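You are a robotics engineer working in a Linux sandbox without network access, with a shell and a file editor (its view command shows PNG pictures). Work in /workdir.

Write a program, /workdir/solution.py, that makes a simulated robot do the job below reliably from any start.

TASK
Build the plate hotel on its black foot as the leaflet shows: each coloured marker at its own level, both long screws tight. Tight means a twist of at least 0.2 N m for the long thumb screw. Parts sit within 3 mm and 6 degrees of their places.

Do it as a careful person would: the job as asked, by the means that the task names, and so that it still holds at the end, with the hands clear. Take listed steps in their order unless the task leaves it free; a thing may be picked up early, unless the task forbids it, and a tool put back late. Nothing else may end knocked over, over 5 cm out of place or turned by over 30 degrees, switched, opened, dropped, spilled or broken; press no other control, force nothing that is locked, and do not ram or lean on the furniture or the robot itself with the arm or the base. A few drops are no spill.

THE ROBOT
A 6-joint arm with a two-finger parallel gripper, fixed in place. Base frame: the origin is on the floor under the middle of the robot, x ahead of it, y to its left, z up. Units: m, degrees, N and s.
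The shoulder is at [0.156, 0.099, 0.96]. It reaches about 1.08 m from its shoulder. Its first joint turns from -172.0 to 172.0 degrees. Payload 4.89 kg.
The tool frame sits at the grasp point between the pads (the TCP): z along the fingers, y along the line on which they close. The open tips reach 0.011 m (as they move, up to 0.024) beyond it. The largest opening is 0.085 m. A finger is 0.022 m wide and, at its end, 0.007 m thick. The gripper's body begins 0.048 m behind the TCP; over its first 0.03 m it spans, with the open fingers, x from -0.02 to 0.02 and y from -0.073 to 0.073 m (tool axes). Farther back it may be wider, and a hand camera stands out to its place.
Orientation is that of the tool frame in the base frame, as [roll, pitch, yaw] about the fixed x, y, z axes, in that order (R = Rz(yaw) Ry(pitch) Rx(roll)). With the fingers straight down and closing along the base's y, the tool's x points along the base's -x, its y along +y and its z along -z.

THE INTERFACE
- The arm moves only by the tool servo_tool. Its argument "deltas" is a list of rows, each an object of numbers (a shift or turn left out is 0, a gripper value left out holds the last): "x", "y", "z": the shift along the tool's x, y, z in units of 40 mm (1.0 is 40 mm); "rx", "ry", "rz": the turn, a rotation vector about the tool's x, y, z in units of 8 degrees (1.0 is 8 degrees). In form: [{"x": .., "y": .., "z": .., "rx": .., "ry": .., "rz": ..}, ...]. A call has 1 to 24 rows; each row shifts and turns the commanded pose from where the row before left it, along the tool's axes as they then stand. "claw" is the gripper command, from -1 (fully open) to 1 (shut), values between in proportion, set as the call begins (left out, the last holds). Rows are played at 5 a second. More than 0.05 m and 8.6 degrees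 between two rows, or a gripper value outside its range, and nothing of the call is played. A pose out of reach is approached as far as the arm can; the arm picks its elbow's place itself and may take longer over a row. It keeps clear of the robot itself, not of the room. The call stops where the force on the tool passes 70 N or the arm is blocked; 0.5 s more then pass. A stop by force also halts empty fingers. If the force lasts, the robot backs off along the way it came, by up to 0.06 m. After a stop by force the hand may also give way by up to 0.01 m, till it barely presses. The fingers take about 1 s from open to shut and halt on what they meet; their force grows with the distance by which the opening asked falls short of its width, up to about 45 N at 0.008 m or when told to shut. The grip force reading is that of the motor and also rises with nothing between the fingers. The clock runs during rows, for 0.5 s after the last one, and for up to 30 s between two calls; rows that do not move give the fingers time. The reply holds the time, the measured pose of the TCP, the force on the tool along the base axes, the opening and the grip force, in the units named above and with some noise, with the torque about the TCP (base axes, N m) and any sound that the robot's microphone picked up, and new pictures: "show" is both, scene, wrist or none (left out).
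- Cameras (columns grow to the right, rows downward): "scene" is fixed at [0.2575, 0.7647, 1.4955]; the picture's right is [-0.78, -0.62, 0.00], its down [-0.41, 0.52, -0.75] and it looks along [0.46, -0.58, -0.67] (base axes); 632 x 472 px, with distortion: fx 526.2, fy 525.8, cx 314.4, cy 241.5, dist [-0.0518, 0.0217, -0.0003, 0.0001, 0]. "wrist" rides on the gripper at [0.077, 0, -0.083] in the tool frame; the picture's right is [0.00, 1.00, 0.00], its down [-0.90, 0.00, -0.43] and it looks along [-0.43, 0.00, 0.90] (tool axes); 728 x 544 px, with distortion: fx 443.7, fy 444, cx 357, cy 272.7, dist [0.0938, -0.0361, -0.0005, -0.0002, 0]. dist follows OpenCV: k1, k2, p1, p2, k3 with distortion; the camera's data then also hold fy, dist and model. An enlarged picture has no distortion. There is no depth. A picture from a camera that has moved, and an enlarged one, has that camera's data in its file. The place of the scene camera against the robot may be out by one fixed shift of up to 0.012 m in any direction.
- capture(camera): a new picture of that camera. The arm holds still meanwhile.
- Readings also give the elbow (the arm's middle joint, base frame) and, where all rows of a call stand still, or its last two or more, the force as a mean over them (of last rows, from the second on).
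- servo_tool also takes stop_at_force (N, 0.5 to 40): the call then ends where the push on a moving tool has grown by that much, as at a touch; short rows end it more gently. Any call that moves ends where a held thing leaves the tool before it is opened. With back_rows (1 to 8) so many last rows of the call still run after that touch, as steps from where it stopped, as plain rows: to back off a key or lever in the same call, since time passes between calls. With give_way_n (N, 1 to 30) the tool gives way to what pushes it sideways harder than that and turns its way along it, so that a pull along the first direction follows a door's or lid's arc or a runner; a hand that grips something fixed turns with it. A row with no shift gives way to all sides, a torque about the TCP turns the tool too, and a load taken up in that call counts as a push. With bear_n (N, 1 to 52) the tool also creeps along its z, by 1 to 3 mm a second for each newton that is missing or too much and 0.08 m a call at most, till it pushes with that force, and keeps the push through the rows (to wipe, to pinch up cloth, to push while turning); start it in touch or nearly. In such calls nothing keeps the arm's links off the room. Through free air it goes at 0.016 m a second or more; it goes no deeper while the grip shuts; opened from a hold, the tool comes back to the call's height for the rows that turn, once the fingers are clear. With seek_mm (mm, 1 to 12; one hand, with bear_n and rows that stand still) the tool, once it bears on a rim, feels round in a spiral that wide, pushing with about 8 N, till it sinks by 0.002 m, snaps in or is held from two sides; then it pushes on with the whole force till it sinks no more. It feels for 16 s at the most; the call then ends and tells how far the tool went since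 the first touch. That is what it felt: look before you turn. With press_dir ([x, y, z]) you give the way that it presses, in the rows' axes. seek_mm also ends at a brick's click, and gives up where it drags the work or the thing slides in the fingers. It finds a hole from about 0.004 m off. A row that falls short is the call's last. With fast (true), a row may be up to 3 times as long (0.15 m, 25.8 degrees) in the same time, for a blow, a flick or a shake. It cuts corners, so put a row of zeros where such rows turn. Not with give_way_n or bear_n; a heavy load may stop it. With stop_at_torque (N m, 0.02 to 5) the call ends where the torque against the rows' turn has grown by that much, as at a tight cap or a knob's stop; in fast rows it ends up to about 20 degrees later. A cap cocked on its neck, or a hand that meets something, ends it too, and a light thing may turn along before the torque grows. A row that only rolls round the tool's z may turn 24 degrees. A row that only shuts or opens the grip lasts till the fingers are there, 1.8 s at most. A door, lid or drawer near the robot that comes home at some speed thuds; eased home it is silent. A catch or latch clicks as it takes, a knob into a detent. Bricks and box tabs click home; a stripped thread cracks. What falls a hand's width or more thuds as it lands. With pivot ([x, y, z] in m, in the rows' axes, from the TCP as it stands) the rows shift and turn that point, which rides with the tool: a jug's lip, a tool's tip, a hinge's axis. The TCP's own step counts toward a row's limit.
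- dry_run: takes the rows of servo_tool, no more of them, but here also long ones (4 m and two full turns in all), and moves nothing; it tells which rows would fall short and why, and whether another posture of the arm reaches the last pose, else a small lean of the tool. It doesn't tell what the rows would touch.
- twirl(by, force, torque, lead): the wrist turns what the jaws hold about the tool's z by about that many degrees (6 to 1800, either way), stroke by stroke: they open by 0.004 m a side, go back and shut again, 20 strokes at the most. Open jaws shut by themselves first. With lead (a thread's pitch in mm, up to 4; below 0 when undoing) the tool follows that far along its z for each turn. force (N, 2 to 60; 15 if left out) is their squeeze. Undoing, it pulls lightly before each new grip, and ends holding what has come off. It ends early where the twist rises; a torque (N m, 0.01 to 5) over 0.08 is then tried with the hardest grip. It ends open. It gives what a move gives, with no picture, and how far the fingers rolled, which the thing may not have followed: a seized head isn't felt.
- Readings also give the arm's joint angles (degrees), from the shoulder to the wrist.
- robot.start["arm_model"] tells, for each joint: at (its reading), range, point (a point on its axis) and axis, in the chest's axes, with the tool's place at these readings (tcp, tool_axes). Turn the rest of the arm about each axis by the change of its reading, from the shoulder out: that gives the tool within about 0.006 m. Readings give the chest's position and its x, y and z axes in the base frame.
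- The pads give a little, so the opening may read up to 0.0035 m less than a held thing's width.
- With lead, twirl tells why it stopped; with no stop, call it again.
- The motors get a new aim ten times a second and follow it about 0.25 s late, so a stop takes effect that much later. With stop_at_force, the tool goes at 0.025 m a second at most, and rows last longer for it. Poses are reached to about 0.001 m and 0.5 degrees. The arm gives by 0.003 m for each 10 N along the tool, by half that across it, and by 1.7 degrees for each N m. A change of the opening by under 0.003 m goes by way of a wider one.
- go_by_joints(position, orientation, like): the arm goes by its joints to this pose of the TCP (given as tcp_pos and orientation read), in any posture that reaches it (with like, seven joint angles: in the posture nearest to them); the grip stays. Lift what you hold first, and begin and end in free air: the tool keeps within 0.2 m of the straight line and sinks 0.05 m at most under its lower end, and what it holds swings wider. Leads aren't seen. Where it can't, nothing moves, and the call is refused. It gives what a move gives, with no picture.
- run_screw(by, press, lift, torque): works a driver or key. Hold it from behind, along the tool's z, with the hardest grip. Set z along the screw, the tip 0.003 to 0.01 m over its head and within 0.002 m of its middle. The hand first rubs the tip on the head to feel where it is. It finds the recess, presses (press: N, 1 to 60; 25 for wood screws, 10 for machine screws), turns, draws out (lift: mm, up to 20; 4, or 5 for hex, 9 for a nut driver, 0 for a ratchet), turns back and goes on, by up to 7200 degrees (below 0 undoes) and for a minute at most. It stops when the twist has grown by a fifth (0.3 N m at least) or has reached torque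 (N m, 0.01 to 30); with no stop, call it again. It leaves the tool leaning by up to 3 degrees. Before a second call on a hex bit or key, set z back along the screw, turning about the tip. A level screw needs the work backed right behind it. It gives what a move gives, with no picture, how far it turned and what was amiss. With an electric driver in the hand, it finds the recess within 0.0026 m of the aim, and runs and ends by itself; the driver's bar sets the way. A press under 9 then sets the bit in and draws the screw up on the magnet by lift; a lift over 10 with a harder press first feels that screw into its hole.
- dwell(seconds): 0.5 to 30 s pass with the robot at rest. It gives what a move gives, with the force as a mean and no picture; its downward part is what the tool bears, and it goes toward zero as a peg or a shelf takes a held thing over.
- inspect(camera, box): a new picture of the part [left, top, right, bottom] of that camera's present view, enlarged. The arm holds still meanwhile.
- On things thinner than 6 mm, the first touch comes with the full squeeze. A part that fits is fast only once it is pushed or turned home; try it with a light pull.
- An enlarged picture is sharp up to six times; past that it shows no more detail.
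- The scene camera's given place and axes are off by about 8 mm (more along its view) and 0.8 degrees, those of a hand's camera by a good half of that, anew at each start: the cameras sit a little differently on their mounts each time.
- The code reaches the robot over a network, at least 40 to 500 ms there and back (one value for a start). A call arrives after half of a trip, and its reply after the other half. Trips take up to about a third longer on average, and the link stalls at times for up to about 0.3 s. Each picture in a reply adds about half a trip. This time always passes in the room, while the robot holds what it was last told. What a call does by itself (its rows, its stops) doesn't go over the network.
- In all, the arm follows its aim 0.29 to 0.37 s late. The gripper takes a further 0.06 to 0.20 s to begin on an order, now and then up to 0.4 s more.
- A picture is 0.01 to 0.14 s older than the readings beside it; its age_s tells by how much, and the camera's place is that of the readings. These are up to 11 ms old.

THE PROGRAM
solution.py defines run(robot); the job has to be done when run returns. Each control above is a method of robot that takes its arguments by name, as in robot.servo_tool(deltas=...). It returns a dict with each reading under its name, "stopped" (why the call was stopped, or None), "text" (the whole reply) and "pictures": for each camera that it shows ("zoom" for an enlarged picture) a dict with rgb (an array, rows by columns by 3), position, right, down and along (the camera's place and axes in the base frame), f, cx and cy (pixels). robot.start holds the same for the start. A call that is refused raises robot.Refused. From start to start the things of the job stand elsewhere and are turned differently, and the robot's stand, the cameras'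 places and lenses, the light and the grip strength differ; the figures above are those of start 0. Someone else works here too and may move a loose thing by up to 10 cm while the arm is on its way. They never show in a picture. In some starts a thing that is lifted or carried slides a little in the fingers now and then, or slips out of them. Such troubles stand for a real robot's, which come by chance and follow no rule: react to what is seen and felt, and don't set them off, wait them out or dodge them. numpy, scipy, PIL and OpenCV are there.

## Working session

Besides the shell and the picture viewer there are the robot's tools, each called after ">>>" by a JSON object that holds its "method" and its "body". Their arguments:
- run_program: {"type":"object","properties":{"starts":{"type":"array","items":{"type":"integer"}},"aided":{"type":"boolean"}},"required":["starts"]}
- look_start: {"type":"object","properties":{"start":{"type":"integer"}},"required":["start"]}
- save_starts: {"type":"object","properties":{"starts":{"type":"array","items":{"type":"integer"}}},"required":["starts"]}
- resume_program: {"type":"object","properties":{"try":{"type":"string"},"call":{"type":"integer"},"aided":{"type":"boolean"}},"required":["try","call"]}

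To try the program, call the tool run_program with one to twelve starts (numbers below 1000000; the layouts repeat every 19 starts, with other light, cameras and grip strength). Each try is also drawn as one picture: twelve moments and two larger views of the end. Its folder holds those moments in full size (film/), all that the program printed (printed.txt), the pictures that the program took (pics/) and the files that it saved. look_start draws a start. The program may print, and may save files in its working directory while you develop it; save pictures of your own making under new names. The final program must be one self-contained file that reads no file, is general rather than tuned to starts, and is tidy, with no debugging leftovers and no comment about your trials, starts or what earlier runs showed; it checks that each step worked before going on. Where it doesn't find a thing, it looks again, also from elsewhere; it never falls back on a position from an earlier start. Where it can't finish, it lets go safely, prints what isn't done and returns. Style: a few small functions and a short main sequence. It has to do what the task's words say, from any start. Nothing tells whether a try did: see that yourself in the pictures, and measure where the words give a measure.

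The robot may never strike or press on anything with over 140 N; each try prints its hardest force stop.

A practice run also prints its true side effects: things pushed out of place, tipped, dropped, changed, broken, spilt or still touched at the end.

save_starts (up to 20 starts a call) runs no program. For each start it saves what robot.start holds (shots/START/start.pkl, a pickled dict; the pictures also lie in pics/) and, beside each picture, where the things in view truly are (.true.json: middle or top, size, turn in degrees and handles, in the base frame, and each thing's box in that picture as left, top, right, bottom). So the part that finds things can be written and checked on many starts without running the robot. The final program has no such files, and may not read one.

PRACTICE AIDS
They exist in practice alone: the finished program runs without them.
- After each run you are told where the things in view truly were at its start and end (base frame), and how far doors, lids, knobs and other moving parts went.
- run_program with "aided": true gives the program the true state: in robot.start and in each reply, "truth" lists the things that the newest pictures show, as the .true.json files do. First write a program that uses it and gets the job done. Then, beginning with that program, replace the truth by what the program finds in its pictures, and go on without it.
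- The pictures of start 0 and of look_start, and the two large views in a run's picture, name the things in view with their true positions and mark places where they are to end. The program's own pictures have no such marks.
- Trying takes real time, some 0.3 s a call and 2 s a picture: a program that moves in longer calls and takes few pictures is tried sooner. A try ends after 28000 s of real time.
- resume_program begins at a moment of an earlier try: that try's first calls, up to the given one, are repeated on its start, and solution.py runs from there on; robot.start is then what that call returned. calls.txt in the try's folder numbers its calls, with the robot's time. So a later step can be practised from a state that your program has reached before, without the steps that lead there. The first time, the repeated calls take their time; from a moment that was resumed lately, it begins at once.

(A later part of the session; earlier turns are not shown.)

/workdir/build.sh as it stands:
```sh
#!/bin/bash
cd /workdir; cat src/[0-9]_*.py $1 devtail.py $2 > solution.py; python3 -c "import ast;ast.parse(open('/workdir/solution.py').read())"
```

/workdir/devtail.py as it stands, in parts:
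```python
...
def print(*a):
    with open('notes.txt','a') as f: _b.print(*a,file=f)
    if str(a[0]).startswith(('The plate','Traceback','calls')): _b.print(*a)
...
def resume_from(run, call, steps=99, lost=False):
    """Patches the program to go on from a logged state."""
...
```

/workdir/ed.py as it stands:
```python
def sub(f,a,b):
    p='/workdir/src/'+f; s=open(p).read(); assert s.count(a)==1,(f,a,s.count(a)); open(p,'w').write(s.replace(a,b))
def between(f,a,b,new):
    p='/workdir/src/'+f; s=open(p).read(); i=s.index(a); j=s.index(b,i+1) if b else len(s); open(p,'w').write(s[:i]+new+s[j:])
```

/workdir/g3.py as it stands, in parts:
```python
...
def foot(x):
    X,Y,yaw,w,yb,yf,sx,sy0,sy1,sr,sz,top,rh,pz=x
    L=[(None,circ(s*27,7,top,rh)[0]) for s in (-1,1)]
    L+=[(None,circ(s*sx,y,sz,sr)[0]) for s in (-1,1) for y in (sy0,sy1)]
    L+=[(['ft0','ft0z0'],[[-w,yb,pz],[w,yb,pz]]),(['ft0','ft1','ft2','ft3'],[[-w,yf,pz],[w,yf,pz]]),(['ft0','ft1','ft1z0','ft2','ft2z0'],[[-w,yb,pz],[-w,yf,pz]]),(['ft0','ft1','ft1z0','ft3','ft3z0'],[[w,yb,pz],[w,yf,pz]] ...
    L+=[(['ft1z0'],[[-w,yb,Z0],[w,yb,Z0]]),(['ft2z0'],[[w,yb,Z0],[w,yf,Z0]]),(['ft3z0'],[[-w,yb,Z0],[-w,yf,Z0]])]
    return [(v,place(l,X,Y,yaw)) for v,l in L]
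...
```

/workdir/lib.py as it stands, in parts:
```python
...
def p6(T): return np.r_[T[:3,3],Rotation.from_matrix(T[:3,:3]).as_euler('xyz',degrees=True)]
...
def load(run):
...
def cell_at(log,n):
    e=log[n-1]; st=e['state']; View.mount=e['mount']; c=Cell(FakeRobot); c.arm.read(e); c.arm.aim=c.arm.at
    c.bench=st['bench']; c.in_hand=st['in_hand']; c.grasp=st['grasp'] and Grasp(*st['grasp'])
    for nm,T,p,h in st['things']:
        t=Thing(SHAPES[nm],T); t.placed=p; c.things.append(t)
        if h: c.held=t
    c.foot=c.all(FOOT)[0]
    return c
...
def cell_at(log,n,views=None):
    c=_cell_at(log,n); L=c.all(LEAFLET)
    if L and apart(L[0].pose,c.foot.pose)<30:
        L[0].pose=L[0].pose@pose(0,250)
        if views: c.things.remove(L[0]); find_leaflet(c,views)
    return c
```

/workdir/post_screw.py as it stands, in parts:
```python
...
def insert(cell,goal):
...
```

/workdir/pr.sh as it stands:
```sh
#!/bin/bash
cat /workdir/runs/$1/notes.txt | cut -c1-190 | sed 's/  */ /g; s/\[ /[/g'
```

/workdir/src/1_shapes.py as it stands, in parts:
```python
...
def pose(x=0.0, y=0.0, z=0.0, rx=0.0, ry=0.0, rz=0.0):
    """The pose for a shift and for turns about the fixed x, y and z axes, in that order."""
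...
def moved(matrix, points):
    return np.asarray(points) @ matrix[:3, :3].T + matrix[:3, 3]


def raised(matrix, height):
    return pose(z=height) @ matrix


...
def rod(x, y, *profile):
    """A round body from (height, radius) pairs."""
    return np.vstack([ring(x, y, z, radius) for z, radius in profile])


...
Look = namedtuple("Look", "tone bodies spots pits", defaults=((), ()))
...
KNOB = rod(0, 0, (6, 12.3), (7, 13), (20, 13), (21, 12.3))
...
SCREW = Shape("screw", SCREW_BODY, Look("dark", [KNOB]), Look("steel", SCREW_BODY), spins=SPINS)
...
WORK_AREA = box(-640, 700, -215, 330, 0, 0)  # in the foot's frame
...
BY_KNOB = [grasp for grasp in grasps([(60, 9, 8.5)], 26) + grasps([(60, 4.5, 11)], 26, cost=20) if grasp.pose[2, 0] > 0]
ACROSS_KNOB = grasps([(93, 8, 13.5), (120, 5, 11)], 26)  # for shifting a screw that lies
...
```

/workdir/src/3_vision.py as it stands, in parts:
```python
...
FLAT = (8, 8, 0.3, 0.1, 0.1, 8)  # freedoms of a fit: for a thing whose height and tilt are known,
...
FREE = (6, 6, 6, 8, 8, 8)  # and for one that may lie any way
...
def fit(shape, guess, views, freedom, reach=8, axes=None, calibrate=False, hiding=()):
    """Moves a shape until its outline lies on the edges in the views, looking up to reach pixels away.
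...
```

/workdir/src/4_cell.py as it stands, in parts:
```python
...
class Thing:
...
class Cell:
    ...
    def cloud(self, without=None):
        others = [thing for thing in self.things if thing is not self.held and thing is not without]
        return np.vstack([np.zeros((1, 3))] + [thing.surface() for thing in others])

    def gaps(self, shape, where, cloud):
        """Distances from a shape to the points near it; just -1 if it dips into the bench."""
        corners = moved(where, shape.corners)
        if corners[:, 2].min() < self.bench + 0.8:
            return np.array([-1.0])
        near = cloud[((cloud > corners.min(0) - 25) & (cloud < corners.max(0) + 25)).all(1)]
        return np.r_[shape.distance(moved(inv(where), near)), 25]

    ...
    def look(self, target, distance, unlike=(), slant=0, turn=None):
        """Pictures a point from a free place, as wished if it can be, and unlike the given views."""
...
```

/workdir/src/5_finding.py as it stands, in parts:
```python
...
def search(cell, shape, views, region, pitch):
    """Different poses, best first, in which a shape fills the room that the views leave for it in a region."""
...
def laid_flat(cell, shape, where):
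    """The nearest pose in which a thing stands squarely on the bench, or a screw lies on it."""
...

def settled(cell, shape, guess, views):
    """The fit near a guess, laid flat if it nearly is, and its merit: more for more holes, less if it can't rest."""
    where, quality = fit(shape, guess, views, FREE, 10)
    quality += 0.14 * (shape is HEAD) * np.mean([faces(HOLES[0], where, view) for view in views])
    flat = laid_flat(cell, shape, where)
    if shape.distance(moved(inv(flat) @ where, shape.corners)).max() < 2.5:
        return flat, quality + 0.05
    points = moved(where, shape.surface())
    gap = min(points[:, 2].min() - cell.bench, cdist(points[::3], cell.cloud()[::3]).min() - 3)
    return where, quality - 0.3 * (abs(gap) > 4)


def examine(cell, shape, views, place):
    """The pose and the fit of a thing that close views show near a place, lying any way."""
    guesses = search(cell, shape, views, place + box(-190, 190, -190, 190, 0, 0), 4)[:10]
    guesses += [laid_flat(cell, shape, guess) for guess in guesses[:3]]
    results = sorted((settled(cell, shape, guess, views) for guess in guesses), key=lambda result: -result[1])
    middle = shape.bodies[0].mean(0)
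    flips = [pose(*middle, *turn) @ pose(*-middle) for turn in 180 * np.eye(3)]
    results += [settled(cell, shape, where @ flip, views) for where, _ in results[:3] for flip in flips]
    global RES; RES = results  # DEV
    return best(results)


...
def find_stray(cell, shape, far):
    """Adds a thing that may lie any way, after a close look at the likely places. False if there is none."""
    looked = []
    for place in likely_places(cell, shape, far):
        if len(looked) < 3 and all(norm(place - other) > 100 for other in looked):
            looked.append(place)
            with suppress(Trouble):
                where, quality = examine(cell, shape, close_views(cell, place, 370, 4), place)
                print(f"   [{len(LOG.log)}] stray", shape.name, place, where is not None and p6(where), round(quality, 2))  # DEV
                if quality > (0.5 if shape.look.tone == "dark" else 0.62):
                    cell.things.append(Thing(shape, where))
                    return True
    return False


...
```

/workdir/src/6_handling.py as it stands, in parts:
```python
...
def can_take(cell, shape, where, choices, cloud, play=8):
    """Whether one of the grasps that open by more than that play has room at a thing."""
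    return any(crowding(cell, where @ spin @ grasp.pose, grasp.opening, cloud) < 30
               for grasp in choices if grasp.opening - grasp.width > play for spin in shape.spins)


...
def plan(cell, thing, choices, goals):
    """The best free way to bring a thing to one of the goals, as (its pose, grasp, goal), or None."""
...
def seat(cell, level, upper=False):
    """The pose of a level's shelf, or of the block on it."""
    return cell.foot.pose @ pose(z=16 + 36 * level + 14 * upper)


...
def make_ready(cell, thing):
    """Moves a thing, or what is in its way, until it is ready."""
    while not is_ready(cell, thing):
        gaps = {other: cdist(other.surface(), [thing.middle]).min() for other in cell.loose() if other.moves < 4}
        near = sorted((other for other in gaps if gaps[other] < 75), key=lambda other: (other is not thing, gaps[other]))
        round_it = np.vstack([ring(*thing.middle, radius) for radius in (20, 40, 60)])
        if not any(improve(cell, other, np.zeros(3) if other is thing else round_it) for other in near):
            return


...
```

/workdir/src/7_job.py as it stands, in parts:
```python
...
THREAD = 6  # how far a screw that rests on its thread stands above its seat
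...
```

View /workdir/v/m.png

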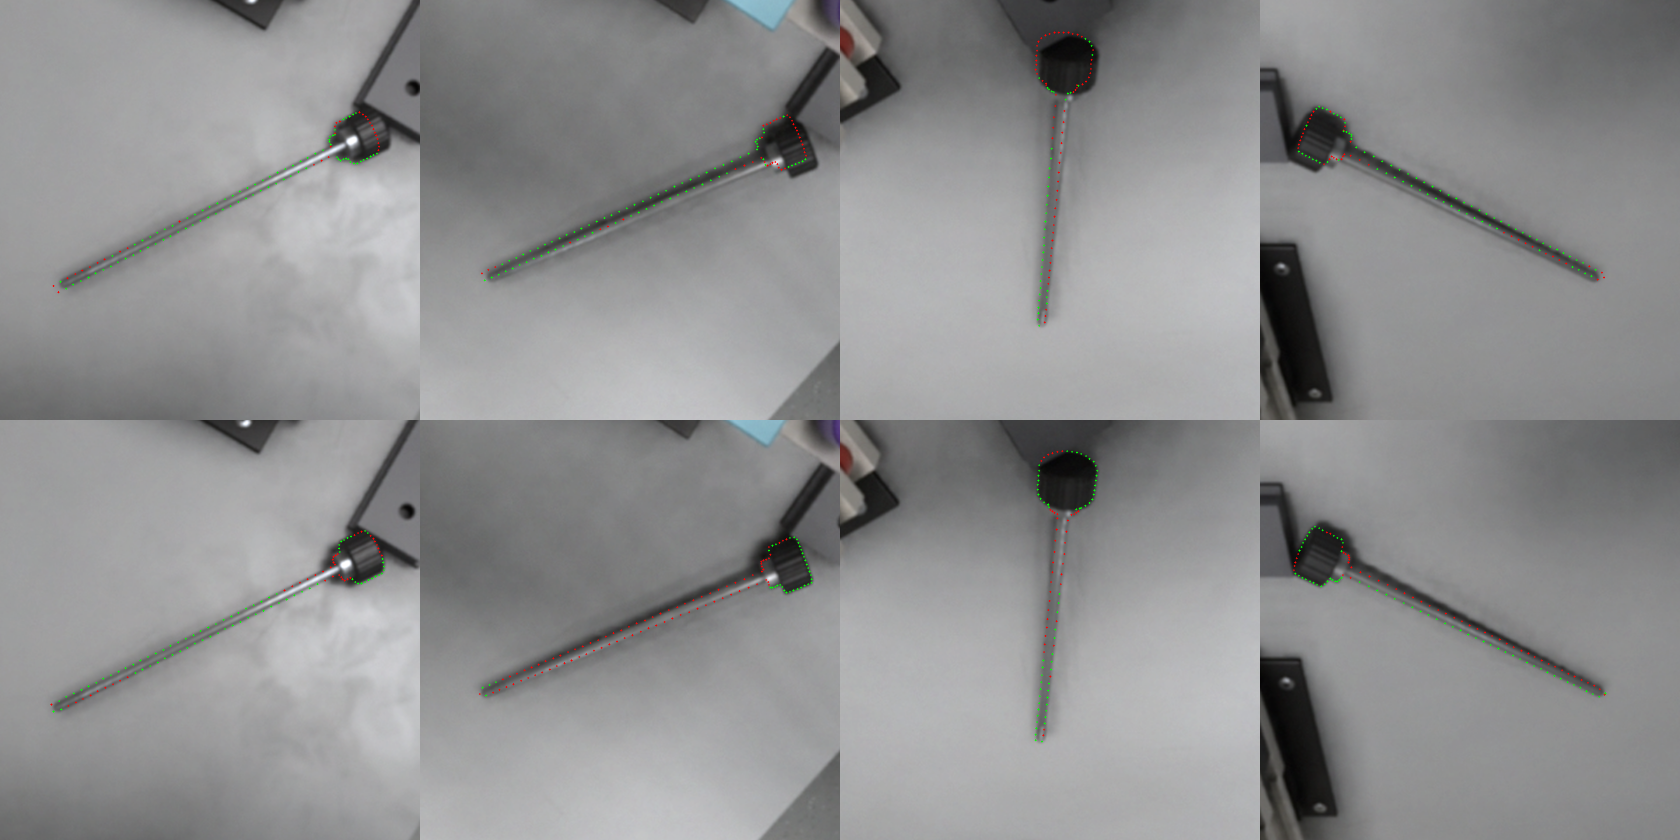

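```bash
cd /workdir; cat > /tmp/e.py <<'EOF'
import sys; sys.path.insert(0,'/workdir')
from ed import *
sub('5_finding.py','def settled(cell, shape, guess, views):','def settled(cell, shape, guess, views, freedom=FREE):')
sub('5_finding.py','fit(shape, guess, views, FREE, 10)','fit(shape, guess, views, freedom, 10)')
sub('5_finding.py','''    guesses += [laid_flat(cell, shape, guess) for guess in guesses[:3]]
    results = sorted((settled(cell, shape, guess, views) for guess in guesses), key=lambda result: -result[1])
''','''    results = [settled(cell, shape, guess, views) for guess in guesses]
    results += [settled(cell, shape, laid_flat(cell, shape, guess), views, FLAT) for guess in guesses[:4]]
    results.sort(key=lambda result: -result[1])
''')
EOF
python3 /tmp/e.py; cat > /tmp/a.py <<'EOF'
import sys,warnings; sys.path.insert(0,'/workdir'); warnings.simplefilter('ignore')
import lib
from lib import *
log,es,mk=load('027_start243')
idx={e[0]:i for i,e in enumerate(es)}
for m,P in ((29,(1079,40,844)),(45,(710,26,748)),(62,(1016,66,825)),(78,(710,26,748)),(95,(1081,39,844)),(111,(710,26,748))):
    c=cell_at(log,m); vs=[mk(idx[n]) for n in [n for n in idx if n<=m][-4:]]
    w,q=examine(c,SCREW,vs,np.array(P,float)); print(m,p6(w),round(q,2))
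    if m==45:
        t=Thing(SCREW,w); c.things.append(t); goal=raised(seat(c,4,True)@pose(-27,7,14),THREAD)
        print('usual',bool(plan(c,t,BY_KNOB,[goal@s for s in SCREW.spins])),[can_take(c,SCREW,w,[g],c.cloud(),0) for g in BY_KNOB+ACROSS_KNOB])
EOF
python3 /tmp/a.py; cat t4.py
```

```text
29 [1223.3   59.4  751.5    0.    86.8    2.6] 0.48
45 [ 664.9  -39.3  751.5    0.    86.8 -124. ] 0.6
usual False [False, False, False, False, False, False, False, False, True, True, False, False]
62 [909.9 -96.8 764.  146.4 -12.2  28. ] 0.32
78 [ 664.6  -39.3  751.5    0.    86.8 -123.8] 0.62
95 [ 912.7  -89.9  777.4 -147.2   17.9  169.1] 0.52
111 [ 664.8  -39.5  751.5    0.    86.8 -123.8] 0.61
import lib
from lib import *
cases=pickle.load(open('cases.pkl','rb')); cur=None; ims=[]
sel=eval(sys.argv[1]) if len(sys.argv)>1 else slice(None)
for k in (range(len(cases))[sel] if isinstance(sel,slice) else sel):
    run,n,name,place,(P,tilt,yaw)=cases[k]
    if run!=cur: log,es,mk=load(run); cur=run
    c=cell_at(log,n); views=[mk(i) for i,(m,e) in enumerate(es) if m<=n and m>n-9][-4:]; sh=SHAPES[name]; t0=time.time()
    w,q=examine(c,sh,views,place)
    if w is None: print(k,run[-3:],n,name,'NONE',tilt); ims+=[show(v,[]) for v in views]; continue
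    tl=lambda w:np.degrees(np.arccos(np.clip(w[2,2],-1,1)))
    other=max([qq for ww,qq in lib.RES if norm(offset(ww,w))>12],default=0)
    err=norm(moved(w,sh.middle)-P)
    print(k,run[-3:],n,name,'tilt %d/%.0f err %.1f q %.2f other %.2f first %d %.0fs'%(tilt,tl(w),err,q,other,[norm(offset(ww,w))<5 for ww,_ in lib.RES].index(True),time.time()-t0),'BAD' if err>4 or abs(tl(w)-tilt)>4 else '',flush=True)
    ims+=[show(v,[(sh,w)]) for v in views]
if len(ims)<=12: tile([cv2.resize(i,None,fx=.62,fy=.62,interpolation=cv2.INTER_AREA) for i in ims],4)
```

```bash
cd /workdir; export OMP_NUM_THREADS=1; python3 -c "
import pickle;print(len(pickle.load(open('cases.pkl','rb'))))"; (timeout 560 python3 -W ignore t4.py 'slice(0,None,2)' > o1.txt 2>&1 & timeout 560 python3 -W ignore t4.py 'slice(1,None,2)' > o2.txt 2>&1; wait); cat o1.txt o2.txt | sort -n
```

```text
41
0 209 215 spacer tilt 56/56 err 1.1 q 0.74 other 0.45 first 0 3s 
1 209 311 shelf tilt 0/0 err 0.5 q 0.99 other 0.52 first 0 4s 
2 209 340 shelf tilt 178/178 err 0.5 q 0.99 other 0.67 first 0 4s 
3 209 406 spacer tilt 0/0 err 0.5 q 0.96 other 0.43 first 0 3s 
4 210 212 spacer tilt 45/46 err 0.1 q 0.82 other 0.36 first 0 3s 
5 210 280 shelf tilt 13/13 err 0.5 q 0.84 other 0.57 first 0 4s 
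6 210 340 spacer tilt 3/4 err 0.4 q 0.62 other 0.37 first 0 3s 
7 211 216 spacer tilt 60/60 err 1.0 q 0.82 other 0.43 first 0 3s 
8 211 345 shelf tilt 178/178 err 0.6 q 0.99 other 0.68 first 0 4s 
9 212 231 shelf tilt 0/0 err 0.4 q 1.00 other 0.61 first 0 4s 
10 212 239 spacer tilt 3/4 err 1.4 q 0.80 other 0.45 first 0 3s 
11 212 283 shelf tilt 7/8 err 0.9 q 0.88 other 0.61 first 0 4s 
12 212 369 shelf tilt 178/178 err 0.5 q 0.98 other 0.65 first 0 4s 
13 212 512 shelf tilt 0/0 err 0.6 q 0.98 other 0.63 first 0 4s 
14 212 577 shelf tilt 0/0 err 0.5 q 0.96 other 0.57 first 0 4s 
15 212 765 shelf tilt 0/0 err 0.4 q 0.96 other 0.59 first 0 4s 
16 213 185 spacer tilt 3/3 err 0.2 q 0.70 other 0.43 first 0 3s 
17 213 231 shelf tilt 178/178 err 0.3 q 0.94 other 0.62 first 0 4s 
18 218 161 shelf tilt 0/0 err 0.6 q 1.01 other 0.65 first 0 3s 
19 218 186 shelf tilt 0/0 err 0.5 q 1.01 other 0.70 first 0 4s 
20 218 294 spacer tilt 0/0 err 0.2 q 0.95 other 0.40 first 0 3s 
21 218 367 shelf tilt 0/0 err 0.8 q 1.01 other 0.67 first 0 4s 
22 220 160 spacer tilt 53/54 err 1.7 q 0.67 other 0.33 first 0 3s 
23 220 248 spacer tilt 46/47 err 1.7 q 0.78 other 0.37 first 0 2s 
24 220 291 spacer tilt 41/41 err 1.6 q 0.73 other 0.32 first 0 3s 
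25 220 699 shelf tilt 90/0 err 238.5 q 0.25 other 0.24 first 0 4s BAD
26 220 708 spacer tilt 0/0 err 0.9 q 0.86 other 0.45 first 0 2s 
27 222 50 spacer tilt 90/90 err 0.6 q 0.95 other 0.53 first 0 2s 
28 222 249 spacer tilt 0/0 err 1.0 q 0.89 other 0.48 first 0 3s 
29 222 290 shelf tilt 0/0 err 0.5 q 0.98 other 0.64 first 0 3s 
30 222 350 spacer tilt 0/0 err 1.1 q 0.84 other 0.45 first 0 3s 
31 223 195 spacer tilt 0/0 err 0.4 q 0.92 other 0.38 first 0 3s 
32 223 280 spacer tilt 3/3 err 0.4 q 0.69 other 0.38 first 0 2s 
33 223 354 spacer tilt 0/0 err 0.5 q 0.92 other 0.42 first 0 3s 
34 225 132 spacer tilt 0/0 err 1.0 q 0.91 other 0.44 first 0 3s 
35 225 211 spacer tilt 20/20 err 1.3 q 0.74 other 0.35 first 0 3s 
36 225 325 shelf tilt 0/0 err 1.2 q 1.01 other 0.70 first 0 4s 
37 225 404 spacer tilt 90/90 err 1.3 q 0.89 other 0.58 first 0 3s 
38 225 441 spacer tilt 90/90 err 1.4 q 0.92 other 0.53 first 0 2s 
39 225 474 spacer tilt 90/90 err 1.1 q 0.91 other 0.48 first 0 2s 
40 227 319 shelf tilt 178/178 err 0.8 q 0.96 other 0.63 first 0 4s 
```

```bash
cd /workdir; sed -i 's/if quality > (0.5 if shape.look.tone == "dark" else 0.62):/if quality > (0.54 if shape.look.tone == "dark" else 0.62):/' src/5_finding.py; cat > /tmp/p.py <<'EOF'
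resume_from('026_start243', 13, steps=1, lost=True)
_gb=get_bearings
def get_bearings(c):
    _gb(c); c.sought.pose=c.arm.at@c.in_hand
EOF
./build.sh "" /tmp/p.py
```

```text
(no output)
```

>>> {"method": "resume_program", "body": {"try": "026_start243", "call": 287}}

```text
start 243: the program ran to its end; ended at 1228 s after 155 calls; force stops 0; side effects: none; picture: runs/028_start243/film.png
truly, at the start (base frame, m): red level marker middle [0.585, -0.191, 0.752], turned -85.0 degrees; hotel shelf middle [0.706, 0.017, 0.749], turned -92.0 degrees; spacer block middle [0.889, -0.013, 0.761], turned -65.0 degrees; yellow level marker middle [0.58, -0.071, 0.752], turned 171.0 degrees; hotel shelf middle [0.695, -0.31, 0.749], turned -90.0 degrees; spacer block middle [0.923, -0.311, 0.761], turned -58.0 degrees; green level marker middle [0.6, -0.223, 0.752], turned -175.0 degrees; hotel shelf middle [0.67, 0.146, 0.749], turned -90.0 degrees; spacer block middle [0.956, 0.147, 0.761], turned -67.0 degrees; blue level marker middle [0.577, -0.14, 0.752], turned 33.0 degrees; hotel shelf middle [0.673, -0.457, 0.749], turned -85.0 degrees; spacer block middle [0.772, -0.601, 0.761], turned -2.0 degrees; purple level marker middle [0.703, -0.143, 0.752], turned 116.0 degrees; hotel shelf middle [0.676, 0.299, 0.749], turned -106.0 degrees; head block middle [0.688, -0.71, 0.747], turned -10.0 degrees; long thumb screw middle [0.865, 0.326, 0.846], turned -101.0 degrees
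truly, at the end (base frame, m): red level marker middle [0.733, -0.115, 0.772], turned -150.0 degrees; hotel shelf middle [0.825, -0.15, 0.801], turned -90.0 degrees; spacer block middle [0.781, -0.15, 0.791], turned -90.0 degrees; yellow level marker middle [0.733, -0.114, 0.808], turned 165.0 degrees; hotel shelf middle [0.825, -0.15, 0.765], turned -89.0 degrees; spacer block middle [0.781, -0.15, 0.827], turned -90.0 degrees; green level marker middle [0.733, -0.114, 0.844], turned -160.0 degrees; hotel shelf middle [0.825, -0.15, 0.837], turned -90.0 degrees; spacer block middle [0.781, -0.149, 0.863], turned -90.0 degrees; blue level marker middle [0.733, -0.114, 0.88], turned 36.0 degrees; hotel shelf middle [0.824, -0.15, 0.873], turned -90.0 degrees; spacer block middle [0.781, -0.15, 0.899], turned -90.0 degrees; purple level marker middle [0.733, -0.115, 0.916], turned 116.0 degrees; hotel shelf middle [0.824, -0.15, 0.909], turned -90.0 degrees; head block middle [0.77, -0.15, 0.921], turned -90.0 degrees; long thumb screw middle [0.865, 0.326, 0.846], turned -101.0 degrees
The plate hotel is not finished: end of practice.
calls 155 sim 1227.5 real 643 cpu 47
```

```bash
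cd /workdir; ./pr.sh 028_start243
```

```text
Looking again: resumed while holding.
 is_there screw [0. 0. 0. 0. 0. 0.] 0.0
 is_there screw [-0.3 0.3 0.6 -0. -0. -0. ] 1.0
 is_there screw [0.5 -1. -0.4 0.1 0. -0. ] 0.14
 lost ['screw']
 [29] stray screw [707.1 22.6 747.5] [665. -39.5 751.5 0. 86.8 -125.3] 0.48
 [37] stray screw [769. -150. 788.9] [665.1 -63.3 755.4 0.9 -85.2 -88.8] 0.29
 survey: missing ['screw']
 [54] stray screw [710.3 23.8 748.2] [664.5 -39.1 751.5 0. 86.8 -122.1] 0.5
 [62] stray screw [769. -150. 788.9] [670.4 -57.2 751.5 -0. 86.8 89.8] 0.33
 [71] stray screw [635.4 -758.5 821.3] False 0.0
 survey: missing ['screw']
 [88] stray screw [707.8 20.5 748.8] [661.5 -37.4 751.5 0. 86.8 -123.5] 0.48
 [96] stray screw [769. -150. 788.9] [667.6 -58.2 751.5 0. 86.8 90.9] 0.42
 [104] stray screw [676.3 -66.3 839. ] [664.6 -39. 751.5 -0. 86.8 -123.4] 0.59
 survey: missing []
[104] t=964.1 carry screw [664.6 -39. 751.5 0. -86.8 56.6] to [620. -0. 751.5 0. -86.8 45. ] cost 12.0 [17.2 -28.8 57.3]
 confirm screw [-0.1 -1.1 1.5 -1.6 -0. -0.1] 0.47
 gripped [-0.1 -0.8 -0.6 -0.3 0. -0.2] 26.3
 hold [1.3 -0.1 3. 0. -1.9 -0.1] 0.44
 put screw [0.9 -0.5 0.6] 0
 confirm screw [0.1 -1.2 -1. -0.6 -0. -0. ] 0.33
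 is_there purple marker [-0.1 0. 0.5 -0. 0. 0. ] 0.78
[125] t=1012.7 carry screw [621.5 -0.2 751.5 -0. -86.8 44.4] to [777. -123. 932.9 0. 0. 105. ] cost 26.0 [-8.9 25.4 69.9]
 confirm screw [0.2 0.5 -1.4 1.9 0. 0.1] 0.82
 gripped [-0.9 0.4 -0.1 0.3 -0. -0.2] 26.3
 tip [0.4 -0.6 -0. -0.2 -0.1 -0. ] 0.84
 head [0.2 0.2 0. 0. -0. -0. ] 1.0
 inserted [0.3 -1.4 0.2]
 confirm screw [-0.5 0.1 0.3 0. -0. 0. ] 0.57
 twirl 1070.0 7 [-0.4 0.2 -1.7] None
 twirl 739.0 7 [0.1 0.2 -4. ] the twist at the wrist rose to the torque asked for
 twirl 0.0 2 [0.1 -0.1 -3.9] the twist at the wrist rose to the torque asked for
The plate hotel is not finished: end of practice.
calls 155 sim 1227.5 real 643 cpu 47
```

```bash
cd /workdir; cat > /tmp/a.py <<'EOF'
import sys,warnings; sys.path.insert(0,'/workdir'); warnings.simplefilter('ignore')
import lib
from lib import *
L=int(sys.argv[1]); SCREW.tumbled=SCREW.inverted=Look('steel',[KNOB,rod(0,0,(-180,2.5),(-180+L,2.5))])
for run,cs,fars in (('027_start243',((45,(710,26,748)),(78,(710,26,748)),(111,(710,26,748)),(29,(1079,40,844)),(62,(1016,66,825)),(95,(1081,39,844))),(9,54,86)),
   ('028_start243',((29,(707,22,748)),(54,(710,23,748)),(88,(707,20,748)),(104,(676,-66,839)),(37,(769,-150,789)),(62,(769,-150,789)),(96,(769,-150,789))),(9,46,80))):
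  log,es,mk=load(run); idx={e[0]:i for i,e in enumerate(es)}
  for m,P in cs:
    c=cell_at(log,m); vs=[mk(idx[n]) for n in [n for n in idx if n<=m][-4:]]
    w,q=examine(c,SCREW,vs,np.array(P,float)); print(L,run[:3],m,w is not None and p6(w),round(q,2))
  for m in fars:
    vs=[mk(idx[n]) for n in [n for n in idx if n<=m][-4:]]
    print('  far',[moved(w,SCREW.middle).round() for w in search(c,SCREW,vs,moved(c.foot.pose,WORK_AREA),7)[:1]],round(lib.TOP,2))
EOF
export OMP_NUM_THREADS=1; (python3 /tmp/a.py 40 > o1.txt & python3 /tmp/a.py 80 > o2.txt; wait); cat o1.txt o2.txt
```

```text
40 027 45 [664.9 -39.3 752.   61.3 -80.3  -5.6] 0.78
40 027 78 [ 664.6  -39.2  751.5    0.    86.8 -123.7] 0.76
40 027 111 [ 664.8  -39.3  751.5    0.    86.8 -123.7] 0.77
40 027 29 [911.9  50.  765.1 -83.9  -0.3  91. ] 0.72
40 027 62 [1045.8  -68.2  801.4  -72.5  -29.7  -87.9] 0.45
40 027 95 [ 913.1   47.5  751.5    0.    86.8 -178.2] 0.67
  far [array([713.,  32., 750.])] 1.36
  far [array([700., -34., 836.])] 1.16
  far [array([706.,  22., 759.])] 1.39
40 028 29 [671.7 -52.4 751.5  -0.   86.8 171.6] 0.32
40 028 54 [ 664.9  -39.3  751.5   -0.    86.8 -123.8] 0.65
40 028 88 [ 664.6  -39.5  751.5   -0.    86.8 -123.4] 0.6
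40 028 104 [ 664.7  -39.4  751.5   -0.    86.8 -123.6] 0.81
40 028 37 [650.  -35.3 749.8  91.5 -62.5  32.4] 0.34
40 028 62 [ 677.1  -50.7  752.9 -101.3   33.4   74.1] 0.37
40 028 96 [ 676.5  -51.8  751.5 -109.8   66.1   58. ] 0.38
  far [array([709.,  23., 748.])] 1.5
  far [array([ 926., -802.,  758.])] 1.15
  far [array([1019., -711.,  787.])] 0.77
80 027 45 [ 665.   -39.2  751.5    0.    86.8 -124. ] 0.71
80 027 78 [ 664.7  -39.2  751.5   -0.    86.8 -123.8] 0.78
80 027 111 [ 664.8  -39.3  751.5   -0.    86.8 -123.7] 0.74
80 027 29 [ 932.9   47.3  751.5   -0.    86.8 -177.7] 0.52
80 027 62 [909.9 -93.7 774.3 143.9 -15.3  31.4] 0.35
80 027 95 [1056.3  -66.4  782.6  -76.7   13.3   80.4] 0.44
  far [array([710.,  27., 748.])] 1.7
  far [array([710.,  26., 748.])] 1.42
  far [array([709.,  24., 755.])] 1.08
80 028 29 [649.6 -61.7 754.7  94.6   9.5 146.4] 0.64
80 028 54 [ 664.9  -39.3  751.5    0.    86.8 -123.9] 0.66
80 028 88 [ 664.3  -39.4  751.5    0.    86.8 -122.2] 0.6
80 028 104 [ 664.6  -39.4  751.5   -0.    86.8 -123.4] 0.78
80 028 37 [666.3 -56.4 751.5   0.   86.8 131.5] 0.32
80 028 62 [677.5 -53.4 751.5  -0.   86.8 163.6] 0.31
80 028 96 [676.4 -51.7 751.7 -98.1  -1.1  76.5] 0.32
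  far [array([711.,  27., 748.])] 1.7
  far [array([1000., -743.,  768.])] 1.21
  far [array([ 973., -635.,  825.])] 0.74
```

```bash
cd /workdir; cat > /tmp/e.py <<'EOF'
import sys; sys.path.insert(0,'/workdir')
from ed import *
sub('5_finding.py','if quality > (0.54 if shape.look.tone == "dark" else 0.62):','if quality > dict(steel=0.45, dark=0.5).get(shape.tumbled.tone, 0.62):')
sub('6_handling.py','''        near = sorted((other for other in gaps if gaps[other] < 75), key=lambda other: (other is not thing, gaps[other]))
''','''        near = sorted((other for other in gaps if gaps[other] < 75), key=lambda t: (t is not thing, gaps[t]))
''')
EOF
python3 /tmp/e.py; cat t22.py | head -30; export OMP_NUM_THREADS=1; awk 'length>120 && !/# DEV/ {print FILENAME": "FNR}' src/*.py
```

```text
# states of the whole build for every layout -> states.pkl
import lib,warnings; warnings.simplefilter('ignore')
from lib import *
import t13
lib.get_bearings=lambda c:None; lib.tighten=lambda *a:True
def rec(*a): raise Defeat('recover')
lib.recover=rec; _fetch=lib.fetch; S=[]
def dump(c): return [(t.shape.name,t.pose.copy(),t.placed) for t in c.things]
def fetch(c,shape,goal):
    before=dump(c); t=_fetch(c,shape,goal); S.append((run,c.bench,before,c.things.index(t),goal)); return t
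lib.fetch=fetch
for run in sys.argv[2:]:
    run=run.split('/')[-1]
    try: log,c=t13.start_state(run)
    except Exception as e: print(run,repr(e)); continue
    t0=time.time(); print(run,int(run.split('start')[1])%19,len(c.things),flush=True)
    try: build(c); print('   done',round(time.time()-t0),flush=True)
    except Defeat as e: print('   FAILED',e)
    pickle.dump(S,open(sys.argv[1],'wb'))
```

```bash
cd /workdir; export OMP_NUM_THREADS=1; R=($(ls -d runs/023_*)); (timeout 570 python3 t22.py /tmp/s1.pkl ${R[@]:0:6} > o1.txt 2>&1 & timeout 570 python3 t22.py /tmp/s2.pkl ${R[@]:6:6} > o2.txt 2>&1; wait); cat o1.txt o2.txt | grep -E "^0|done|FAILED|Error" | paste - - ; ./build.sh "" ""
```

```text
023_start228 0 21	   done 48
023_start229 1 21	   done 29
023_start231 3 21	   done 74
023_start234 6 21	   done 28
023_start237 9 21	   done 67
023_start238 10 21	   done 40
023_start239 11 21	   done 19
023_start240 12 21	   done 34
023_start242 14 21	   done 35
023_start243 15 21	   done 19
023_start244 16 20	   done 32
023_start245 17 21	   done 45
```

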